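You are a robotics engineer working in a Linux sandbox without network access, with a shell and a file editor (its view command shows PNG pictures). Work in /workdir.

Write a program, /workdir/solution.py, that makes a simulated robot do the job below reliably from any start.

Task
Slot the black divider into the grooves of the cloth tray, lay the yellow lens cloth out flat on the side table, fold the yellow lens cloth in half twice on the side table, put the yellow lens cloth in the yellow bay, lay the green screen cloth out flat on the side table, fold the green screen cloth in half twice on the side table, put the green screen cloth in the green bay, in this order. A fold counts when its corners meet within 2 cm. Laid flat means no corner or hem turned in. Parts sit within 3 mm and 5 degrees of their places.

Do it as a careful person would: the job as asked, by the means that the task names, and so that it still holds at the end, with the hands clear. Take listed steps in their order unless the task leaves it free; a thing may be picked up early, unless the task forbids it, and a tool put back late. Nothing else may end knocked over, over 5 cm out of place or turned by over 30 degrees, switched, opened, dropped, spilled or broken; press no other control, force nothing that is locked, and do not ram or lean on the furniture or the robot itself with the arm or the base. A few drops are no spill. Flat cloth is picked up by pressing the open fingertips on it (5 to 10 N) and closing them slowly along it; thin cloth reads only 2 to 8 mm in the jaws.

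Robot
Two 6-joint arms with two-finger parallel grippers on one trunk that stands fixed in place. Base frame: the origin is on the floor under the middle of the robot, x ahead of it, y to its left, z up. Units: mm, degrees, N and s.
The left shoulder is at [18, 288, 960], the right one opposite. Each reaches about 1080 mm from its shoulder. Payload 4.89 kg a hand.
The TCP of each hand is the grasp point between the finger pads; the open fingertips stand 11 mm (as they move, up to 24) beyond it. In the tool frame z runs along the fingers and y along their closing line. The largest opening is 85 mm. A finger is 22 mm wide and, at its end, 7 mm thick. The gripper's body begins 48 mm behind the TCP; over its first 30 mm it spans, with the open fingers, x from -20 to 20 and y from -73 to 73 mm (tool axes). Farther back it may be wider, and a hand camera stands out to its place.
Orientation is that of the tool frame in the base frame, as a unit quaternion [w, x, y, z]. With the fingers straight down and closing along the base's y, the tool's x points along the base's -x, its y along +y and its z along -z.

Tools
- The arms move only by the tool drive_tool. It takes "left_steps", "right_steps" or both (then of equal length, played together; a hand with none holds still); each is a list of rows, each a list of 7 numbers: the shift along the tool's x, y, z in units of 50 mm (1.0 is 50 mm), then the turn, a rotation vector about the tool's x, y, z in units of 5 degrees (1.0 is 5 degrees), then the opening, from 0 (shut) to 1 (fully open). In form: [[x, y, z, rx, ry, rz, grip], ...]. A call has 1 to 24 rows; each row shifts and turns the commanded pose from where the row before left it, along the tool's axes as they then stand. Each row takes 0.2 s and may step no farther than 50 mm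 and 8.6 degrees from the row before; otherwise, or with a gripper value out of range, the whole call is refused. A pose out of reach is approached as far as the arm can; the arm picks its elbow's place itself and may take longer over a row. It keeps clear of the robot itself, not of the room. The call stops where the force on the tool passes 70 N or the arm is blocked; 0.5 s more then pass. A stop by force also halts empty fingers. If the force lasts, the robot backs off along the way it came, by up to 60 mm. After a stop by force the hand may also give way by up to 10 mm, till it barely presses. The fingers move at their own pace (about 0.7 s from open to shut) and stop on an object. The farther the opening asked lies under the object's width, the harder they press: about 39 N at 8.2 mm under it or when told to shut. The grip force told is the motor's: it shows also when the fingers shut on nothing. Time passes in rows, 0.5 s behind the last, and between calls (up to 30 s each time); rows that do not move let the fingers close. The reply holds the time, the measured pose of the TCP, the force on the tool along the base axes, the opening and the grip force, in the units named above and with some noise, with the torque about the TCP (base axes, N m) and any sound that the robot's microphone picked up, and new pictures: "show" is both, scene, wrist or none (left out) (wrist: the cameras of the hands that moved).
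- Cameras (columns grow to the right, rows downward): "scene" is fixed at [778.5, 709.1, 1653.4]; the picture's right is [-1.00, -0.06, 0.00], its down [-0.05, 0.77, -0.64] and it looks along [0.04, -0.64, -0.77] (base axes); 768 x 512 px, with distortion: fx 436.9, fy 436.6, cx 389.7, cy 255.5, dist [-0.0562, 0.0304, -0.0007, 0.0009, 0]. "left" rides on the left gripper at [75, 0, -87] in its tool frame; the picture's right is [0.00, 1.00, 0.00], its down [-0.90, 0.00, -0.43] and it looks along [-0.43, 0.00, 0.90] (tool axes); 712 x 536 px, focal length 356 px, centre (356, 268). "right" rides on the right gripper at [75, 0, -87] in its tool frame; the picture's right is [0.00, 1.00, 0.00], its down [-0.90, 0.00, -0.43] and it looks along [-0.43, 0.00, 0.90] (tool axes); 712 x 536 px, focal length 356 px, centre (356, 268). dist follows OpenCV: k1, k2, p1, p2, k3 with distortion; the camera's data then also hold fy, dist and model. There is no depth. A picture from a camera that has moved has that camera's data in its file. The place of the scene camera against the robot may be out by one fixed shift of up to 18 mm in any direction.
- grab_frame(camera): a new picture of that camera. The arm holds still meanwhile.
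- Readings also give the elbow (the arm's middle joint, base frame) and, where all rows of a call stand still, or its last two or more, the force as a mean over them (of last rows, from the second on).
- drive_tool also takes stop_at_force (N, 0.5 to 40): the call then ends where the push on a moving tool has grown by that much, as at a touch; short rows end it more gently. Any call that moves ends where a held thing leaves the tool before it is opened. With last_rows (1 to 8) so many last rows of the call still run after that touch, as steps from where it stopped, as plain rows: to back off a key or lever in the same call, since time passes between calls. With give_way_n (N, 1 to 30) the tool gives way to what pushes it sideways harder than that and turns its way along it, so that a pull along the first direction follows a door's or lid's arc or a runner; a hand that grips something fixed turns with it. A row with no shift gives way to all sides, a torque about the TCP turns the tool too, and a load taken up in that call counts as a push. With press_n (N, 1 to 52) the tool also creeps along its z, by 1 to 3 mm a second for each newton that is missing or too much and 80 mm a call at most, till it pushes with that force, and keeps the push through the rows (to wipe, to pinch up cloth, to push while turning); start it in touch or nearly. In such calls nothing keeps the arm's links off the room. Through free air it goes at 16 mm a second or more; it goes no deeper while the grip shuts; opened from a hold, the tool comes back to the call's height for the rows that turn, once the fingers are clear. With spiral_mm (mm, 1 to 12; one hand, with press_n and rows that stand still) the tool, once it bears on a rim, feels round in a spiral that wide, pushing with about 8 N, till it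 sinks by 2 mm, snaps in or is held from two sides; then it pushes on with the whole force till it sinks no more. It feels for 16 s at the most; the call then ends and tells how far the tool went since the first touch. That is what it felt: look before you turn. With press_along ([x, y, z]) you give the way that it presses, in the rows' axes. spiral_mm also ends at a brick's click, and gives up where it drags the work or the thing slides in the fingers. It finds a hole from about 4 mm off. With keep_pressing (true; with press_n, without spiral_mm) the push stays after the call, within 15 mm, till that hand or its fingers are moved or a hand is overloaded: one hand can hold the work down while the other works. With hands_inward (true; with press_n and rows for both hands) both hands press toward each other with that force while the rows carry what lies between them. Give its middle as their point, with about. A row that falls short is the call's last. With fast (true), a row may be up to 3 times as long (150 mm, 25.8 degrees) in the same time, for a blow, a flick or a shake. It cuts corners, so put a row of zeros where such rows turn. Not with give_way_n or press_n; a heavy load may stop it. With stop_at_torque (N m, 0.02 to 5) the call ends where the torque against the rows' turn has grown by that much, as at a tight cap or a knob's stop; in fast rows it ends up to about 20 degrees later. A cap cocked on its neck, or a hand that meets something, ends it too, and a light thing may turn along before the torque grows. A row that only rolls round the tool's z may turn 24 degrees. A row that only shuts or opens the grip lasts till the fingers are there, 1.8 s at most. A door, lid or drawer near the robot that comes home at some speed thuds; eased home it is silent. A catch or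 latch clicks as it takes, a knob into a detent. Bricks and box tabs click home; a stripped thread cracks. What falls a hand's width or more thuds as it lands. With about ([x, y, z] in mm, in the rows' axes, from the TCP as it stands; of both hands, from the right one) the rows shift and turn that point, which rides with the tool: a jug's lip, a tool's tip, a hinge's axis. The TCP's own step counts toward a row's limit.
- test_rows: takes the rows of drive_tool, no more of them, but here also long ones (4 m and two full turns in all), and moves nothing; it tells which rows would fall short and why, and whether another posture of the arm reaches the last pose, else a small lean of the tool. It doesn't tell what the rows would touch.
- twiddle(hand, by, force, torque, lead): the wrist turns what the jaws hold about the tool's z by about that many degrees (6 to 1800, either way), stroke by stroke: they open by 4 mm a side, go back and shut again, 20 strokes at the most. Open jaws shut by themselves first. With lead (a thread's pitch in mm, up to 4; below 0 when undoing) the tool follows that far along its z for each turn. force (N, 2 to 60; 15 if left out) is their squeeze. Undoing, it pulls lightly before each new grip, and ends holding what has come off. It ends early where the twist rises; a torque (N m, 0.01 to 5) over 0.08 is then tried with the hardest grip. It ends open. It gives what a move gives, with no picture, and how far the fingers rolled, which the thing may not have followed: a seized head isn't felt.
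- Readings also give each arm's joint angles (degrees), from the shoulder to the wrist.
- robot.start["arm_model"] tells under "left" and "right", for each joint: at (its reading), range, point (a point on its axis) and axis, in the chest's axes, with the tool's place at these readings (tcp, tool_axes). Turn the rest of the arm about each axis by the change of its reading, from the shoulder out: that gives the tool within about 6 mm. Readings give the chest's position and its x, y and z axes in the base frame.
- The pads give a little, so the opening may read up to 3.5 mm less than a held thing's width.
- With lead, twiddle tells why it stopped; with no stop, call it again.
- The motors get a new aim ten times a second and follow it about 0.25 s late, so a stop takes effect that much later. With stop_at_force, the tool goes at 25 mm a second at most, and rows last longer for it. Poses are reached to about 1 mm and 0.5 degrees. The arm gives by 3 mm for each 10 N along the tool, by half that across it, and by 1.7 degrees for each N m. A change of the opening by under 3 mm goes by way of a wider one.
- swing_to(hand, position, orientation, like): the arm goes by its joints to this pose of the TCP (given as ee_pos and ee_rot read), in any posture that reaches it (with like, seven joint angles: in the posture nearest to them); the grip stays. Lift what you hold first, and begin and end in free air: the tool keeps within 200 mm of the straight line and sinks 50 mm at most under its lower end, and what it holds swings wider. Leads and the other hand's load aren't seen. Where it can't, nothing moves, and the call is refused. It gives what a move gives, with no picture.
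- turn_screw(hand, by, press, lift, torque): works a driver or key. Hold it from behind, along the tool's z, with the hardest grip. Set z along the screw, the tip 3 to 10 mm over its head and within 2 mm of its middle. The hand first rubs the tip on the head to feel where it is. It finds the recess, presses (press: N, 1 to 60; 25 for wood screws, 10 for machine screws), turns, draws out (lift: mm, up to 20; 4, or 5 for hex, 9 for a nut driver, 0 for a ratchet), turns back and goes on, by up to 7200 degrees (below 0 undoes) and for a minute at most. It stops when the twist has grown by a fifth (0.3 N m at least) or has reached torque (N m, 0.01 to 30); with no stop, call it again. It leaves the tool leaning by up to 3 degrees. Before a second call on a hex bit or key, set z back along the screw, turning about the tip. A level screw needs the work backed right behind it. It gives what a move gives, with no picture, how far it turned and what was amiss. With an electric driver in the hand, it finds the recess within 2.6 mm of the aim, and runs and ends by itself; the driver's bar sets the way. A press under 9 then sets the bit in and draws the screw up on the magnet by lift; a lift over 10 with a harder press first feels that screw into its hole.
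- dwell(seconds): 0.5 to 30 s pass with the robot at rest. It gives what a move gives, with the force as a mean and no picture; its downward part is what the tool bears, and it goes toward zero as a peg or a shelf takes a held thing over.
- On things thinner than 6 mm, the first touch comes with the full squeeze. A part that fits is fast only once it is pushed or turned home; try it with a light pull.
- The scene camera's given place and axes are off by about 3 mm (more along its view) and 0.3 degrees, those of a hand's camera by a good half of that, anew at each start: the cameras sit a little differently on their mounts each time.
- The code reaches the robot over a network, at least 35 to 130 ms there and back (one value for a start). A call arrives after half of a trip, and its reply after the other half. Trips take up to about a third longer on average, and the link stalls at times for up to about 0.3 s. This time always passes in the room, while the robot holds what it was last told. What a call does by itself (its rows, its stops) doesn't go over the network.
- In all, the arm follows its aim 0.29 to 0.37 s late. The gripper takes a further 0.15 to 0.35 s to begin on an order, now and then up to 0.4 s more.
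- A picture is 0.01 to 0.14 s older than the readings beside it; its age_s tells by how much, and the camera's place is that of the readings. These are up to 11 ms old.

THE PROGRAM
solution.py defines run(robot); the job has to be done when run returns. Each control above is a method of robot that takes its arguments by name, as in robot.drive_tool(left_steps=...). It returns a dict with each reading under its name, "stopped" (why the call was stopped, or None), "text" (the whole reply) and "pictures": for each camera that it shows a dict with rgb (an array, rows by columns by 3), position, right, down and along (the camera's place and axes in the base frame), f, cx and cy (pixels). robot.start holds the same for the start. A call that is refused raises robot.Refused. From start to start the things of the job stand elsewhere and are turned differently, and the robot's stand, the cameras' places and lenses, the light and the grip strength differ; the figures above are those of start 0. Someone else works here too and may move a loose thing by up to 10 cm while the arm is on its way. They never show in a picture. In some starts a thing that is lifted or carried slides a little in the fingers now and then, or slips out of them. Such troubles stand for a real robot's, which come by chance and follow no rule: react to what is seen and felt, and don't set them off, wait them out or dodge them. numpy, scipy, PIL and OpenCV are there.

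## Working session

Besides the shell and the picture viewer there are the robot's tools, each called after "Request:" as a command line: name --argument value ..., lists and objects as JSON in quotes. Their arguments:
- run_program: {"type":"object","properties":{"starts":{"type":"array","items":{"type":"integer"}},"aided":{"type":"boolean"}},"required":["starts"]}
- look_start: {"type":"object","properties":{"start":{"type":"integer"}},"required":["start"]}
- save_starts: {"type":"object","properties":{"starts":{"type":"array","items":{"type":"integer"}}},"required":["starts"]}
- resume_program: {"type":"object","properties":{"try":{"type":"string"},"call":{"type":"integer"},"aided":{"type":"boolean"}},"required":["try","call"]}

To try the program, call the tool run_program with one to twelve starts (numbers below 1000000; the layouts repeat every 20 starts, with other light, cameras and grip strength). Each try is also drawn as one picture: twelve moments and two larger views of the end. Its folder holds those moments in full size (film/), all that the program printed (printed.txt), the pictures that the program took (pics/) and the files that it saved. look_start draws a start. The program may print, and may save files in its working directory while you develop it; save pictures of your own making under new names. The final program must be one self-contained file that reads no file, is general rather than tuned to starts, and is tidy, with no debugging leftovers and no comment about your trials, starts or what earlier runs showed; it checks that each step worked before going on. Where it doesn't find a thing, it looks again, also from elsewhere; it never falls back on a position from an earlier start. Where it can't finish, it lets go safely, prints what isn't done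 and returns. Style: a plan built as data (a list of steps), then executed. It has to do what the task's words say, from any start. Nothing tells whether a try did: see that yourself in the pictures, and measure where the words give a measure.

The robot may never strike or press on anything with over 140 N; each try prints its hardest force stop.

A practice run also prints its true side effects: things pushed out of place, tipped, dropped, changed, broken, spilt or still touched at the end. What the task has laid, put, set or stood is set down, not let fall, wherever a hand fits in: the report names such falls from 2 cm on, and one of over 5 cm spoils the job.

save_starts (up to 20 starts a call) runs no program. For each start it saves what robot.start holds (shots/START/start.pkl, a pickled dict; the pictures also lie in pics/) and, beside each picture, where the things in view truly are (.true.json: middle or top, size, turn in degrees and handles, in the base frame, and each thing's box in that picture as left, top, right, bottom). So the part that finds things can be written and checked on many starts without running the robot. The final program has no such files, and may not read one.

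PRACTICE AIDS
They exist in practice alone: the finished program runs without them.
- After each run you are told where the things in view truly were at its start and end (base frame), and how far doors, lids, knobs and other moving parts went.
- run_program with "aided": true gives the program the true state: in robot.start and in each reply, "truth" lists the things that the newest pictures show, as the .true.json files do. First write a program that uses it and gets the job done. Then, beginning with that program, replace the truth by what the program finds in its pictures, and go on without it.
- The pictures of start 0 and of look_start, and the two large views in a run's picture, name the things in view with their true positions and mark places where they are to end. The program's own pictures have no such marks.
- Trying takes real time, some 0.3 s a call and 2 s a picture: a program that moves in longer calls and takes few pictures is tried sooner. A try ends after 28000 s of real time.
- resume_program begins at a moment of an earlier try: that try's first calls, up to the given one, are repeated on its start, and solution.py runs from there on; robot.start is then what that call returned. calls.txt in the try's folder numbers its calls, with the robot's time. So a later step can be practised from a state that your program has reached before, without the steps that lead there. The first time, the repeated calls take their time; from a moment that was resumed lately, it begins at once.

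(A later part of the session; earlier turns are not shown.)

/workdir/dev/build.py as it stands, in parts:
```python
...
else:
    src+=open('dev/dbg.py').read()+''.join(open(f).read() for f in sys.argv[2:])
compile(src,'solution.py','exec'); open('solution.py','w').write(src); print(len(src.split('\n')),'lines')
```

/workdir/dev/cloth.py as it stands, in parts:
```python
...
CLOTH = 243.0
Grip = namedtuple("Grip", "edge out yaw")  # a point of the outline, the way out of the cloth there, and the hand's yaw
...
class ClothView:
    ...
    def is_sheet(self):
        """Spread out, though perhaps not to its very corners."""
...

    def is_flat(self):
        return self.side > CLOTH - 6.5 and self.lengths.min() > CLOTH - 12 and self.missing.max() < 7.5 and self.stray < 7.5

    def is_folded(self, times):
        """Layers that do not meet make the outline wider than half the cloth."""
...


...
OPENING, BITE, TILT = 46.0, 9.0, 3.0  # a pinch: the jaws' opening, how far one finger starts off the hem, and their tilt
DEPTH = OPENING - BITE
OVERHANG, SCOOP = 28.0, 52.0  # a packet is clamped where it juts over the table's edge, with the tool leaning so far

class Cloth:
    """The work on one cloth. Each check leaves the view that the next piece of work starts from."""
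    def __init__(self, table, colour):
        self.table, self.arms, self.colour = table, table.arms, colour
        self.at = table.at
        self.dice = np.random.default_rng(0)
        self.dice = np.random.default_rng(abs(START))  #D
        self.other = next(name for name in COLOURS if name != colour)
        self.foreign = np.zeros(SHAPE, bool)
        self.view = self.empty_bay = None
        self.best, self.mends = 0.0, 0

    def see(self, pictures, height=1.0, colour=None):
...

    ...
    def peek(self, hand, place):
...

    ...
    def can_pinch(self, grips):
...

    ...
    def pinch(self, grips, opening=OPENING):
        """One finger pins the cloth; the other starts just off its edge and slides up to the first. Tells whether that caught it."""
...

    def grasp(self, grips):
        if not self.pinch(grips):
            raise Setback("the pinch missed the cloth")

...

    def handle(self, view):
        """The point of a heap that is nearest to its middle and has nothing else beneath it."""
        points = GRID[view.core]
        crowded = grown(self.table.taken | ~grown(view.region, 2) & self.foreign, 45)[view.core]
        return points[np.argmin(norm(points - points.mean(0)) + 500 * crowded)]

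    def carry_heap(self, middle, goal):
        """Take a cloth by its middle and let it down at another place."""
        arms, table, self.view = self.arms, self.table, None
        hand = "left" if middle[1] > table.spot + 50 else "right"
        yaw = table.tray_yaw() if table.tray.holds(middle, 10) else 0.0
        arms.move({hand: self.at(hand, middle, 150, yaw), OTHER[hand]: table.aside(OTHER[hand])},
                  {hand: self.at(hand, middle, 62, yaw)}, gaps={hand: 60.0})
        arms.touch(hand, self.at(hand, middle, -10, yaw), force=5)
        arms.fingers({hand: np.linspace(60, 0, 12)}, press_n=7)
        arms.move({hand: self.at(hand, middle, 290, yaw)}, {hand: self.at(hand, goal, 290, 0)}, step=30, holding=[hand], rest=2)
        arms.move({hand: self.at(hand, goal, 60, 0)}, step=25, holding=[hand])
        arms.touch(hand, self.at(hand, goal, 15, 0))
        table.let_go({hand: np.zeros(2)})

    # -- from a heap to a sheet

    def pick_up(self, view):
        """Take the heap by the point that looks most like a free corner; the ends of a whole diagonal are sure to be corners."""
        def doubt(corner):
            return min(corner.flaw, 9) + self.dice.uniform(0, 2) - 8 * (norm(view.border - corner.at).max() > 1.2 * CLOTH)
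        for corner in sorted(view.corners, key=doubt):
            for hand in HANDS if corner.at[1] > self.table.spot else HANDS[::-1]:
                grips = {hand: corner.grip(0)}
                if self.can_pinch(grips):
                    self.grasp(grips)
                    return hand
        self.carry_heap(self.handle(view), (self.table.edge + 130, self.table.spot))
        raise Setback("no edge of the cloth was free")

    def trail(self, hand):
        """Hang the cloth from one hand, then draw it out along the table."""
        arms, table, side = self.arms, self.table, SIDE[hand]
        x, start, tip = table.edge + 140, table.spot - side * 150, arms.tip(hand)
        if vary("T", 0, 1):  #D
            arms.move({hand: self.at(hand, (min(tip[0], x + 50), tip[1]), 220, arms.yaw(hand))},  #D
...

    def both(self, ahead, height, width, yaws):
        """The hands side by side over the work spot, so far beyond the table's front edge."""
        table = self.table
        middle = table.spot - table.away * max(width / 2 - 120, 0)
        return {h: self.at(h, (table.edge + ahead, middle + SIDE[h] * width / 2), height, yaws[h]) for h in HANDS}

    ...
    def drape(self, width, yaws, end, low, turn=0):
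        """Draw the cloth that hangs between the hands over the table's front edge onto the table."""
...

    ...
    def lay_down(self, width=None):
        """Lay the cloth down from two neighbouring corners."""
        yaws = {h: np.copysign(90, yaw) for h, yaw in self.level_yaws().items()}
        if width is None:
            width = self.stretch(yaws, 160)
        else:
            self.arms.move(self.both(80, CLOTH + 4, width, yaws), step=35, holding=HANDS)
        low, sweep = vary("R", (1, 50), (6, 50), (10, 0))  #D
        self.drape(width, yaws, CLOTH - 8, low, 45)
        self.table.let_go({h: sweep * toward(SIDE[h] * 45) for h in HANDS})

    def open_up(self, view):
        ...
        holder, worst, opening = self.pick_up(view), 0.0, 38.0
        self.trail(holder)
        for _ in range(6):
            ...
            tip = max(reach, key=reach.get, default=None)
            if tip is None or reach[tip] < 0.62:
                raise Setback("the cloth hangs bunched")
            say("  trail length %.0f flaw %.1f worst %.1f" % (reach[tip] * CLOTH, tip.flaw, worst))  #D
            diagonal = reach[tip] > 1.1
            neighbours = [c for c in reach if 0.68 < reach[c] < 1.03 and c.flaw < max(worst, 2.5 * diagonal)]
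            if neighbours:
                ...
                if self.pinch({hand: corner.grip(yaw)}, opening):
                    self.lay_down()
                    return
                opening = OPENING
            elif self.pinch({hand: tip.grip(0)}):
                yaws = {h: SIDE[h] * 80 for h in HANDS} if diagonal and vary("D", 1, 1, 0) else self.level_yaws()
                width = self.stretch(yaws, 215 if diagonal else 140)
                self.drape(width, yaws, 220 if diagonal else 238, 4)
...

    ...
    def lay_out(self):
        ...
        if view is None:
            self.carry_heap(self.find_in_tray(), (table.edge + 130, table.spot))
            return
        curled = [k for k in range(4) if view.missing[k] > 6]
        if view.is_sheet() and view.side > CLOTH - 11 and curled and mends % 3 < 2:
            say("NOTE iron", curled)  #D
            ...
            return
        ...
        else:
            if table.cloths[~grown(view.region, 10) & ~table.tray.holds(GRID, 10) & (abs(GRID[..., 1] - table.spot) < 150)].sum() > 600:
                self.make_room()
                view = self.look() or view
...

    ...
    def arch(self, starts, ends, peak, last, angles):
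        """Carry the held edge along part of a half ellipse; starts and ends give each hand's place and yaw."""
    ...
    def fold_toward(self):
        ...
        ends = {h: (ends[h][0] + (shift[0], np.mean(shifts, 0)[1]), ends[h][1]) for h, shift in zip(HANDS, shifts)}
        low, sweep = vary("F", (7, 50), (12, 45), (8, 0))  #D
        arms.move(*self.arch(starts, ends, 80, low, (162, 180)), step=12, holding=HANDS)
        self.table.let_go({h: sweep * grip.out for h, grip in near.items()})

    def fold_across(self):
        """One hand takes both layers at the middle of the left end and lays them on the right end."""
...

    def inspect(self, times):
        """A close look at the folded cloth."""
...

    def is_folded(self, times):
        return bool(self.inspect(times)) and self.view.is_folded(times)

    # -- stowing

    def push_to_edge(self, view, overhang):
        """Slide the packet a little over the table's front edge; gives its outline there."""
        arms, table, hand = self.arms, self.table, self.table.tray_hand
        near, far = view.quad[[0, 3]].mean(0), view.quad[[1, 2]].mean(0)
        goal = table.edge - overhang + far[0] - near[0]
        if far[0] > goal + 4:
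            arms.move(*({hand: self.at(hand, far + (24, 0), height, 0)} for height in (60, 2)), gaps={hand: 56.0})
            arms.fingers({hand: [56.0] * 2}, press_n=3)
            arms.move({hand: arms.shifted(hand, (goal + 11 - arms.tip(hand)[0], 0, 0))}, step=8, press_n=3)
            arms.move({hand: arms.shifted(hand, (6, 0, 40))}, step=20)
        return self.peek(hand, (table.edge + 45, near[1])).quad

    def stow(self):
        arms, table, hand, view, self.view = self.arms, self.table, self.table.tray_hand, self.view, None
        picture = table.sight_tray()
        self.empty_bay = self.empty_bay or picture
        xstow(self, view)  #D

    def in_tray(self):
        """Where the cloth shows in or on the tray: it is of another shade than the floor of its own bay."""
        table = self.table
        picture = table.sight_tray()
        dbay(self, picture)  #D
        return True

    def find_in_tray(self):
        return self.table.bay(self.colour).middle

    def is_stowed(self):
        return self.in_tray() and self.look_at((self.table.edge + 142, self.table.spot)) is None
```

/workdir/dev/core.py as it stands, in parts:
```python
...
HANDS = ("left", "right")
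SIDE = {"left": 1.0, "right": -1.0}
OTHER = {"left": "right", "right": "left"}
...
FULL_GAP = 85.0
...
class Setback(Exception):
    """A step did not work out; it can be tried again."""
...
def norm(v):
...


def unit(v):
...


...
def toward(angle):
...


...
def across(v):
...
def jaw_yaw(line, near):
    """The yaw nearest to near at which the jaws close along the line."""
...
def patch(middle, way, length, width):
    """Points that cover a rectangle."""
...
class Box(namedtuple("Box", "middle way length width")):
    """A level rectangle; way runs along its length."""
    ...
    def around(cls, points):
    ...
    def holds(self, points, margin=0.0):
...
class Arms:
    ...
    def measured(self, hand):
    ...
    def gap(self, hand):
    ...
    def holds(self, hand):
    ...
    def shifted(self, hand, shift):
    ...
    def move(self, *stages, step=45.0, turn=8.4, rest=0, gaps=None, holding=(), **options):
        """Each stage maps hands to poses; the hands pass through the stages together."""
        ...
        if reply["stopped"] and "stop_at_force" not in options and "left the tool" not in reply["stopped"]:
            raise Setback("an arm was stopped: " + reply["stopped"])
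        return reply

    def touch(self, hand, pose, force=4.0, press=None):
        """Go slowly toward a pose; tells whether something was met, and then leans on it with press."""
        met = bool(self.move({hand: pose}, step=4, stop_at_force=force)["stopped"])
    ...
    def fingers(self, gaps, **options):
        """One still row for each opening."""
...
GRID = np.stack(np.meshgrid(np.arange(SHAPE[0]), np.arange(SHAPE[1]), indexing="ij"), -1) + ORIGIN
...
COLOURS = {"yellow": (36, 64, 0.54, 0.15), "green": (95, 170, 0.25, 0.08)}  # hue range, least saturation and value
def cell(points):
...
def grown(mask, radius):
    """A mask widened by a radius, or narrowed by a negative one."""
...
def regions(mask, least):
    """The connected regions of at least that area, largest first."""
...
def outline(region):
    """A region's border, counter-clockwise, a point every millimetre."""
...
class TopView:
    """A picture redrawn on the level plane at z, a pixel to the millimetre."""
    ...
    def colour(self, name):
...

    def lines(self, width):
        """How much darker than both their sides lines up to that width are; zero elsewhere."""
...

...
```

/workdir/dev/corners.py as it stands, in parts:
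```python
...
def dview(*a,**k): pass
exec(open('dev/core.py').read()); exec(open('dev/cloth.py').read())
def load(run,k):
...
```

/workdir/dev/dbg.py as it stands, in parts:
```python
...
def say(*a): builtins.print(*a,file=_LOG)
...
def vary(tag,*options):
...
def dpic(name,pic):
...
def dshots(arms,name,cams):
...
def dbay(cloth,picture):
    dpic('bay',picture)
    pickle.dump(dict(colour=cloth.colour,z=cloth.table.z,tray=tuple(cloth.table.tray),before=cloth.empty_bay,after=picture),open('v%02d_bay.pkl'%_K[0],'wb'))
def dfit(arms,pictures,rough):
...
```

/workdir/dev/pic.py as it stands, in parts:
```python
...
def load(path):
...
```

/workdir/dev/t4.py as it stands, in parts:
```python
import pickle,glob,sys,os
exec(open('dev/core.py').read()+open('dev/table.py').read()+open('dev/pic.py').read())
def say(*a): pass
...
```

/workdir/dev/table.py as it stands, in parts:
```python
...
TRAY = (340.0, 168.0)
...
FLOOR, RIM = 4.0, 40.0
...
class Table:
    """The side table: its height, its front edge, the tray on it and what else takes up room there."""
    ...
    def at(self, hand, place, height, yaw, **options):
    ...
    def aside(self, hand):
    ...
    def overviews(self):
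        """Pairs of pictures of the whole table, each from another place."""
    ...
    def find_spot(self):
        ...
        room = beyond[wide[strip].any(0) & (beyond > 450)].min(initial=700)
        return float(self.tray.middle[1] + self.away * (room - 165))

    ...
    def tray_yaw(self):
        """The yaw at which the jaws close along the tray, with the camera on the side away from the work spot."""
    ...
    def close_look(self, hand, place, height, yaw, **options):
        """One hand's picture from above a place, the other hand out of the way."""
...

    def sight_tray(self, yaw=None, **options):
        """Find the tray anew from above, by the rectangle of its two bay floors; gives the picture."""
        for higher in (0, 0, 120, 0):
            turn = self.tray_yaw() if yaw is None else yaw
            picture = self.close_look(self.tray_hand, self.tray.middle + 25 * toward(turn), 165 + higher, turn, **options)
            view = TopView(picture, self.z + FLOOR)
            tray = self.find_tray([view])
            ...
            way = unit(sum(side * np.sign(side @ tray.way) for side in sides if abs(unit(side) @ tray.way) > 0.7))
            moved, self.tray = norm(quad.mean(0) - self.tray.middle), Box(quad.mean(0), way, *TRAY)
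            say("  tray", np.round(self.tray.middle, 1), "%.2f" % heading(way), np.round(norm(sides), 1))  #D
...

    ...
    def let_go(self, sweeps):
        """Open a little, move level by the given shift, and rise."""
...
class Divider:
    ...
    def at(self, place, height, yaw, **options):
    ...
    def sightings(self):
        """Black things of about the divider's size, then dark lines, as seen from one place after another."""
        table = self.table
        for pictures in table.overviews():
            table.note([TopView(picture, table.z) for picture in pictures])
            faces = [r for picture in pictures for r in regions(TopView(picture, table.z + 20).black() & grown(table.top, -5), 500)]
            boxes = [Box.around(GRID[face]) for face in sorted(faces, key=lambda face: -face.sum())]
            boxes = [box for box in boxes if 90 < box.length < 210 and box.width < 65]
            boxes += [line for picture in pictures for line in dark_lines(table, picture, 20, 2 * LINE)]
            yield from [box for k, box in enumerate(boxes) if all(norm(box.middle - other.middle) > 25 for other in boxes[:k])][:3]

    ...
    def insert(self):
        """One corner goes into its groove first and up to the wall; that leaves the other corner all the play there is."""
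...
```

View /tmp/a.png

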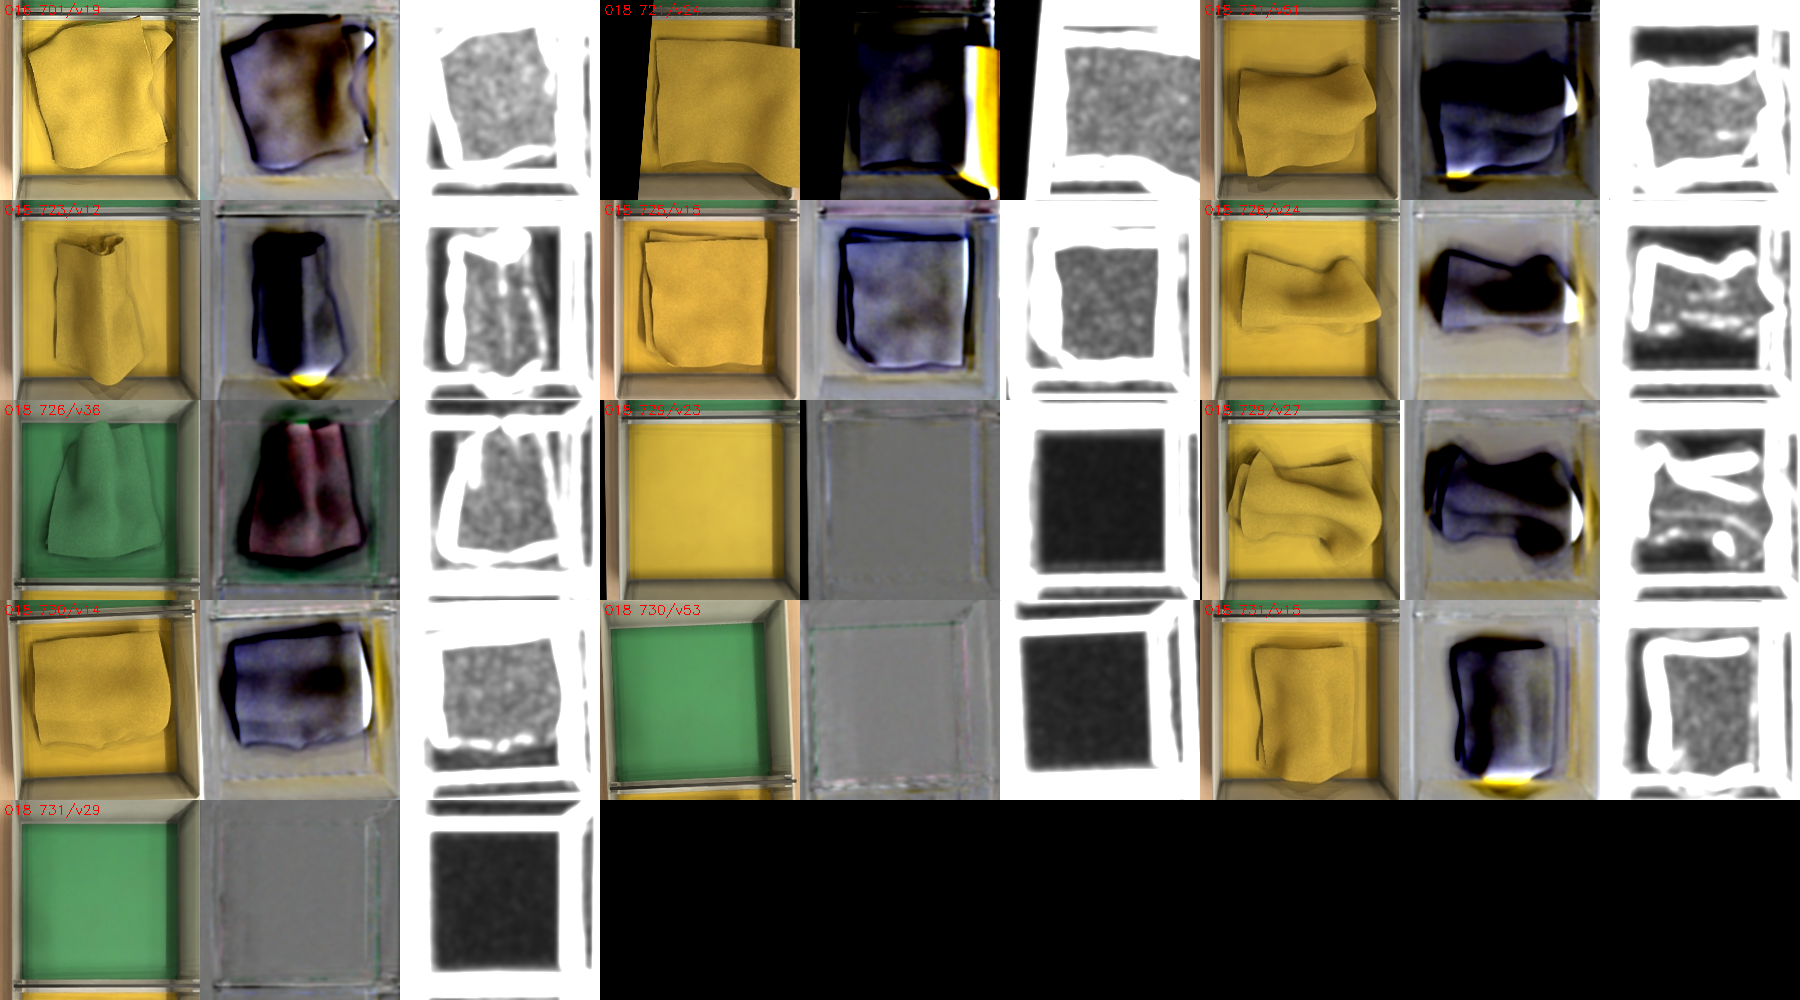

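```bash
cd /workdir; python - <<'E'
def sub(s,a,b,n=1):
    assert s.count(a)>=1,a
    assert n!=1 or s.count(a)==1,('many',a)
    return s.replace(a,b)
c=open('dev/core.py').read()
c=sub(c,'''            raise Setback("an arm was stopped: " + reply["stopped"])
        return reply
''','''            raise Setback("an arm was stopped: " + reply["stopped"])
        if not reply["stopped"] and any(norm(self.measured(h)[0] - p) > 30 for h, (p, _) in stages[-1].items()):
            raise Setback("an arm fell short")
        return reply
''')
c=sub(c,'''    def lines(self, width):''','''    def grain(self):
        """The strength of fine detail; a weave has much more of it than a smooth face of the same colour."""
        shade = np.log(self.rgb.sum(2, dtype=np.float32) + 20)
        return cv2.medianBlur(np.clip(5000 * abs(shade - cv2.GaussianBlur(shade, (0, 0), 1.5)), 0, 255).astype(np.uint8), 13)

    def lines(self, width):''')
open('dev/core.py','w').write(c)

t=open('dev/table.py').read()
t=sub(t,'''    def sight_tray(self, yaw=None, **options):
        """Find the tray anew from above, by the rectangle of its two bay floors; gives the picture."""
        for higher in (0, 0, 120, 0):
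            turn = self.tray_yaw() if yaw is None else yaw
            picture = self.close_look(self.tray_hand, self.tray.middle + 25 * toward(turn), 165 + higher, turn, **options)
''','''    def over_tray(self, yaw=None, higher=0, **options):
        yaw = self.tray_yaw() if yaw is None else yaw
        return self.close_look(self.tray_hand, self.tray.middle + 25 * toward(yaw), 165 + higher, yaw, **options)

    def sight_tray(self, yaw=None, **options):
        """Find the tray anew from above, by the rectangle of its two bay floors; gives the picture."""
        for higher in (0, 0, 120, 0):
            picture = self.over_tray(yaw, higher, **options)
''')
t=sub(t,'''            moved, self.tray = norm(''','''            if norm(sides).min() > TRAY[1] or norm(sides).max() > TRAY[0] + 10:
                continue
            moved, self.tray = norm(''')
t=sub(t,"(room - 165)","(room - 172)")
open('dev/table.py','w').write(t)

s=open('dev/cloth.py').read()
s=sub(s,"return self.side > CLOTH - 6.5 and self.lengths.min() > CLOTH - 12 and","return self.side > CLOTH - 10 and self.lengths.min() > CLOTH - 14 and")
s=sub(s,"OVERHANG, SCOOP = 28.0, 52.0","OVERHANG, SCOOP = 34.0, 58.0")
s=sub(s,'''        self.view = self.empty_bay = None
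        self.best, self.mends = 0.0, 0
''','''        self.view = self.bare = None
        self.best, self.mends, self.clearings, self.bunched = 0.0, 0, 0, []
''')
a=s.index('    def handle(self, view):'); b=s.index('    def both(self')
s=s[:a]+'''    def handle(self, view):
        """The point of a heap that is nearest to its middle and has nothing else beneath it."""
        table, points = self.table, GRID[view.core]
        crowded = grown(table.taken | ~grown(view.region, 2) & self.foreign, 45)[view.core]
        costs = norm(points - points.mean(0)) + 500 * crowded + 5000 * table.tray.holds(points, 45)
        return points[np.argmin(costs)] if costs.min() < 5000 else None

    def carry_heap(self, middle, goal):
        """Take a cloth by its middle and let it down at another place."""
        arms, table, self.view = self.arms, self.table, None
        hand = "left" if middle[1] > table.spot + 50 else "right"
        yaw = table.tray_yaw() if table.tray.holds(middle) else 0.0
        arms.move({hand: self.at(hand, middle, 150, yaw), OTHER[hand]: table.aside(OTHER[hand])},
                  {hand: self.at(hand, middle, 62, yaw)}, gaps={hand: 60.0})
        arms.touch(hand, self.at(hand, middle, -10, yaw), force=5)
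        arms.fingers({hand: np.linspace(60, 0, 12)}, press_n=7)
        arms.move({hand: self.at(hand, middle, 290, yaw)}, {hand: self.at(hand, goal, 290, 0)}, step=30, holding=[hand], rest=2)
        arms.move({hand: self.at(hand, goal, 60, 0)}, step=25, holding=[hand])
        arms.touch(hand, self.at(hand, goal, 15, 0))
        table.let_go({hand: np.zeros(2)})

    def fetch(self, view):
        """Bring the cloth to the work spot, from the table or out of the tray."""
        place = view and self.handle(view)
        self.carry_heap(self.find_in_tray() if place is None else place, (self.table.edge + 130, self.table.spot))

    # -- from a heap to a sheet

    def pick_up(self, view):
        """Take the heap by the point that looks most like a free corner; the ends of a whole diagonal are sure to be corners.

        After it has hung bunched, the choice is left more to chance, and a small pinch takes only the upper layers.
        """
        def doubt(corner):
            return (min(corner.flaw, 9) + self.dice.uniform(0, 2 + 3 * len(self.bunched))
                    + max(corner.at[0] - self.table.edge - 300, 0) / 8 - 8 * (norm(view.border - corner.at).max() > 1.2 * CLOTH)
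                    + 10 * any(norm(corner.at - held) < 70 for held in self.bunched[-1:]))
        opening, inside = (30.0, 22.0) if len(self.bunched) % 3 == 2 else (40.0, 0.0)
        for corner in sorted(view.corners, key=doubt):
            for hand in HANDS if corner.at[1] > self.table.spot else HANDS[::-1]:
                grip = corner.grip(0)
                if self.can_pinch({hand: grip}):
                    self.grasp({hand: grip._replace(edge=grip.edge - inside * grip.out)}, opening)
                    return hand
        self.fetch(view)
        raise Setback("no edge of the cloth was free")

    def trail(self, hand):
        """Hang the cloth from one hand, then draw it out along the table."""
        arms, table, side = self.arms, self.table, SIDE[hand]
        x, start, tip = table.edge + 140, table.spot - side * 160, arms.tip(hand)
        arms.move({hand: self.at(hand, (min(tip[0], x + 50), tip[1]), 220, arms.yaw(hand))},
                  {hand: self.at(hand, (x, start), 335, 0)}, step=38, holding=[hand], rest=2)
        arms.move({hand: self.at(hand, (x, start + side * 285), 60, 0)},
                  {hand: self.at(hand, (x, start + side * 335), 35, 0, lean=(0, -side * 15))}, step=28, holding=[hand])

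'''+s[b:]
s=sub(s,'''    def grasp(self, grips):
        if not self.pinch(grips):''','''    def grasp(self, grips, opening=OPENING):
        if not self.pinch(grips, opening):''')
s=sub(s,'''        low, sweep = vary("R", (1, 50), (6, 50), (10, 0))  #D
        self.drape(width, yaws, CLOTH - 8, low, 45)
        self.table.let_go({h: sweep * toward(SIDE[h] * 45) for h in HANDS})
''','''        self.drape(width, yaws, CLOTH - 8, 4, 45)
        self.table.let_go({h: 50 * toward(SIDE[h] * 45) for h in HANDS})
''')
s=sub(s,'''            if tip is None or reach[tip] < 0.62:
                raise Setback("the cloth hangs bunched")
''','''            if tip is None or reach[tip] < 0.62:
                self.bunched.append(held)
                raise Setback("the cloth hangs bunched")
''')
s=sub(s,"neighbours = [c for c in reach if 0.68 < reach[c] < 1.03 and c.flaw < max(worst, 2.5 * diagonal)]",
 "neighbours = [c for c in reach if 0.6 + 0.02 * min(c.flaw, 4) < reach[c] < 1.03 and c.flaw < max(worst, 2.5 * diagonal)]")
s=sub(s,'''                    self.lay_down()
                    return''','''                    self.lay_down()
                    self.bunched = []
                    return''')
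s=sub(s,''' if diagonal and vary("D", 1, 1, 0) else''',''' if diagonal else''')
s=sub(s,'''        table = self.table
        for pictures in itertools.islice(table.overviews(), 1):
            view = self.see(pictures, colour=self.other)
            if view and (table.away * (view.border[:, 1] - table.spot)).max() > -150:
                say("NOTE room")  #D
                self.carry_heap(GRID[view.core].mean(0), table.tray.middle + (-30, table.away * 165))
''','''        table = self.table
        self.clearings += 1
        view = self.see(next(table.overviews()), colour=self.other)
        place = view and self.handle(view)
        if place is not None and (table.away * (view.border[:, 1] - table.spot)).max() > -150:
            say("NOTE room")  #D
            self.carry_heap(place, table.tray.middle + (0, table.away * 160))
''')
s=sub(s,'''            self.carry_heap(self.find_in_tray(), (table.edge + 130, table.spot))
            return
''','''            self.fetch(None)
            return
''')
s=sub(s,"if view.is_sheet() and view.side > CLOTH - 11 and curled","if view.is_sheet() and view.side > CLOTH - 13 and curled")
s=sub(s,'''            if table.cloths[~grown(view.region, 10) & ~table.tray.holds(GRID, 10) & (abs(GRID[..., 1] - table.spot) < 150)].sum() > 600:
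''','''            intruding = self.foreign & ~table.tray.holds(GRID, 30) & (abs(GRID[..., 1] - table.spot) < 140)
            if intruding.sum() > 1000 and self.clearings < 3:
''')
s=sub(s,'''        low, sweep = vary("F", (7, 50), (12, 45), (8, 0))  #D
        arms.move(*self.arch(starts, ends, 80, low, (162, 180)), step=12, holding=HANDS)
        self.table.let_go({h: sweep * grip.out for h, grip in near.items()})
''','''        arms.move(*self.arch(starts, ends, 80, 12, (162, 180)), step=12, holding=HANDS)
        self.table.let_go({h: 45 * grip.out for h, grip in near.items()})
''')
a=s.index('    def fold_across(self):'); b=s.index('    def inspect(self')
s=s[:a]+'''    def left_end(self):
        quad = self.view.quad
        out = unit(quad[2] + quad[3] - quad[0] - quad[1])
        return Grip(quad[[2, 3]].mean(0), out, jaw_yaw(out, 0))

    def fold_across(self):
        """One hand takes both layers at the middle of the left end and lays them on the right end."""
        arms, hand, grip, goal = self.arms, "left", self.left_end(), self.view.quad[[0, 1]].mean(0)
        self.grasp({hand: grip})
        start, end = (arms.tip(hand)[:2], grip.yaw), (goal + (DEPTH - 5) * grip.out, grip.yaw)
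        arms.move(*self.arch({hand: start}, {hand: end}, 72, 15, np.arange(20, 181, 20)), step=18, holding=[hand])
        self.table.let_go({hand: -50 * grip.out})

'''+s[b:]
s=sub(s,'''        return bool(self.inspect(times)) and self.view.is_folded(times)
''','''        return bool(self.inspect(times)) and self.view.is_folded(times) and (times == 2 or self.can_pinch({"left": self.left_end()}))
''')
a=s.index('    # -- stowing')
s=s[:a]+'''    # -- stowing

    def push_to_edge(self, view):
        """Slide the packet a little over the table's front edge; gives its outline there."""
        arms, table, hand = self.arms, self.table, "right"
        near, far = view.quad[[0, 3]].mean(0), view.quad[[1, 2]].mean(0)
        goal = table.edge - OVERHANG + far[0] - view.quad[0, 0]
        if far[0] > goal + 4:
            arms.move(*({hand: self.at(hand, far + (24, 0), height, 0)} for height in (60, 2)), gaps={hand: 56.0})
            arms.fingers({hand: [56.0] * 2}, press_n=3)
            arms.move({hand: arms.shifted(hand, (goal + 11 - arms.tip(hand)[0], 0, 0))}, step=8, press_n=3)
            arms.move({hand: arms.shifted(hand, (6, 0, 40))}, step=20)
        return self.peek(hand, (table.edge + 45, near[1])).quad

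    def take_packet(self, quad):
        """Clamp the four corners where they jut over the table's edge, one finger from below, and lift the packet by them."""
        arms, table, hand = self.arms, self.table, "right"
        inward = unit(quad[2] - quad[0])
        place, yaw = quad[0] + inward * (table.edge - 7 - quad[0, 0]) / inward[0], jaw_yaw(inward, 135)
        if not 27 < (place - quad[0]) @ inward < 55:
            raise Setback("the packet does not lie at the table's edge")

        def scoop(back, height):
            return {hand: self.at(hand, place - back * inward, height, yaw, lean=SCOOP * inward)}
        arms.move(scoop(70, 90), scoop(55, -10), gaps={hand: FULL_GAP})
        arms.move(scoop(0, -10), step=20)
        dshots(arms, "scoop", [hand])  #D
        arms.move(scoop(0, 5), step=4, gaps={hand: 45.0})
        arms.fingers({hand: [20.0, 0.0]})
        g0 = arms.gap(hand)  #D
        above = place + (60, 0)
        arms.move(scoop(-10, 50), {hand: self.at(hand, above, 210, yaw)}, step=20, holding=[hand])
        say("PINCH stow", [("r", g0, arms.gap(hand))], "bite %.0f" % ((place - quad[0]) @ inward))  #D
        picture = arms.pictures({"left": self.at("left", above + (0, 320), 230, -90)}, gaps={"left": FULL_GAP}, holding=[hand])[0]
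        dpic("hang", picture)  #D
        if TopView(picture, table.z).colour(self.colour)[cell(patch(above + (0, 10), toward(0), 140, 100))].sum() > 20:
            raise Setback("not all layers are in the jaws")

    def lay_in_bay(self):
        """Draw the hanging packet in over one corner of the bay and along its diagonal."""
        arms, hand, bay = self.arms, "right", self.table.bay(self.colour)
        ahead = bay.way * np.sign(bay.way[0])
        way, middle = -unit(ahead + across(ahead)), bay.middle + 6 * ahead
        trailing = 12 if self.colour == "yellow" else 0

        def over(along, height):
            return {hand: self.at(hand, middle + along * way, height, jaw_yaw(way, 135), lean=-trailing * way)}
        arms.move(over(-140, 190), step=30, rest=1, holding=[hand])
        arms.move(over(-100, 100), over(-33, 66), over(42, FLOOR + 12), step=12, holding=[hand])
        dshots(arms, "down", [hand])  #D
        arms.fingers({hand: 20.0})
        arms.move(over(53, 26), over(60, 60), over(62, 120), step=12)

    def stow(self):
        table, view, self.view = self.table, self.view, None
        empty = TopView(table.sight_tray(), table.z + FLOOR)
        self.bare = self.bare or np.median(empty.grain()[table.bay(self.colour).holds(GRID, -20)])
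        self.take_packet(self.push_to_edge(view))
        self.lay_in_bay()

    def in_tray(self, picture):
        """Where the cloth shows inside the tray; on a floor of its own colour it shows by its weave."""
        table = self.table
        view = TopView(picture, table.z + FLOOR + 6)
        floor = table.bay(self.colour).holds(GRID, 10) & (view.grain() <= 1.7 * (self.bare or 255))
        found = regions(grown(view.colour(self.colour) & view.seen & table.tray.holds(GRID) & ~floor, -8), 500)
        return grown(found[0], 8) if found else None

    def find_in_tray(self):
        """A place to take the cloth by, well clear of the tray's walls."""
        table = self.table
        region = self.in_tray(table.over_tray())
        if region is None:
            raise Setback(f"the {self.colour} cloth is not in view")
        middle = GRID[region].mean(0)
        bay = min(map(table.bay, COLOURS), key=lambda bay: norm(bay.middle - middle))
        return bay.middle + unit(middle - bay.middle) * min(norm(middle - bay.middle), 25)

    def is_stowed(self):
        """It lies in its bay, still a small square, and nothing of it hangs over the rim or the divider."""
        table, bay = self.table, self.table.bay(self.colour)
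        picture = table.over_tray()
        dbay(self, picture)  #D
        rim, region = TopView(picture, table.z + RIM), self.in_tray(picture)
        if region is None or (rim.colour(self.colour) & rim.seen & bay.holds(GRID, 40) & ~bay.holds(GRID, 10)).sum() > 150:
            say("BAY none or over the rim")  #D
            return False
        box = Box.around(GRID[region])
        say("BAY %.0f %.0f fill %.2f" % (box.length, box.width, region.sum() / box.length / box.width))  #D
        return bay.holds(box.middle) and CLOTH / 2 - 20 < box.width and box.length < CLOTH / 2 + 32
'''
open('dev/cloth.py','w').write(s)
d=open('dev/dbg.py').read()
d=sub(d,"before=cloth.empty_bay,","bare=cloth.bare,")
open('dev/dbg.py','w').write(d)
E
python dev/build.py dev; python dev/lint.py; cat > dev/bay.py <<'E'
import sys,glob,pickle,types; sys.path.insert(0,'.')
import solution
from solution import *
solution.dbay=lambda *a:None
rows=[]
for f in sorted(sum([glob.glob(p) for p in sys.argv[2:]],[])):
    d=pickle.load(open(f,'rb')); col=d['colour']
    t=Table(None); t.tray=Box(*d['tray']); t.z=d['z']; t.over_tray=lambda:d['after']
    c=Cloth(t,col); c.bare=d.get('bare') or np.median(TopView(d['before'],t.z+FLOOR).grain()[t.bay(col).holds(GRID,-20)])
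    said=[]; solution.say=lambda *a:said.append(a[0])
    ok=c.is_stowed(); r=c.in_tray(d['after']); v=TopView(d['after'],t.z+10); im=v.rgb.copy()
    if r is not None:
        for p in outline(r)[::5]: im[cell(p)]=(255,0,0)
    i,j=cell(t.bay(col).middle); im=cv2.resize(im[i-100:i+100,j-100:j+100][::-1,::-1,::-1],None,fx=1.5,fy=1.5,interpolation=cv2.INTER_CUBIC)
    g=np.median(v.grain()[r]) if r is not None else 0
    for k,x in enumerate([f[5:].replace('_start',' ')[:11]+' g%.0f/%.0f'%(g,c.bare),str(ok)+said[0][3:]]): cv2.putText(im,x,(4,14+278*k),0,.5,(0,0,0),3); cv2.putText(im,x,(4,14+278*k),0,.5,(255,255,255),1)
    rows.append(im)
while len(rows)%6: rows.append(rows[0]*0)
cv2.imwrite(sys.argv[1],np.vstack([np.hstack(rows[i:i+6]) for i in range(0,len(rows),6)]))
E
python dev/bay.py /tmp/a.png 'runs/016*/v*_bay.pkl' 'runs/018_start72[1356]/v*_bay.pkl' 'runs/018_start73*/v*_bay.pkl' 'runs/018_start729/v27_bay.pkl'; cat dev/f1.py
```

```text
1546 lines
unused ['traceback', 'vary', 'dtruth']
longest line 258
exec(open('/workdir/dev/fake.py').read())
for colour in ('yellow','green'):
  for k in range(4):
    r,t,c=world(); v=c.see(show(r,'016_start701/v15_quarter.pkl'),7); c.peek=lambda *a:v; c.colour=colour
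    g['xstow'](c,v)
r,t,c=world(); show(r,'016_start701/v10_look.pkl'); v=c.look()
for k in range(3):
    try: c.open_up(v)
    except Setback as e: print('SB',e)
c.lies_flat(); c.fold_toward(); c.view=c.see(show(r,'016_start701/v13_half.pkl')); print(g['_folded'](c.view,1)); c.fold_across()
show(r,'016_start701/v23_look.pkl'); c.colour,c.other='green','yellow'; c.look(); c.lay_out(); print(c.handle(c.look()))
```

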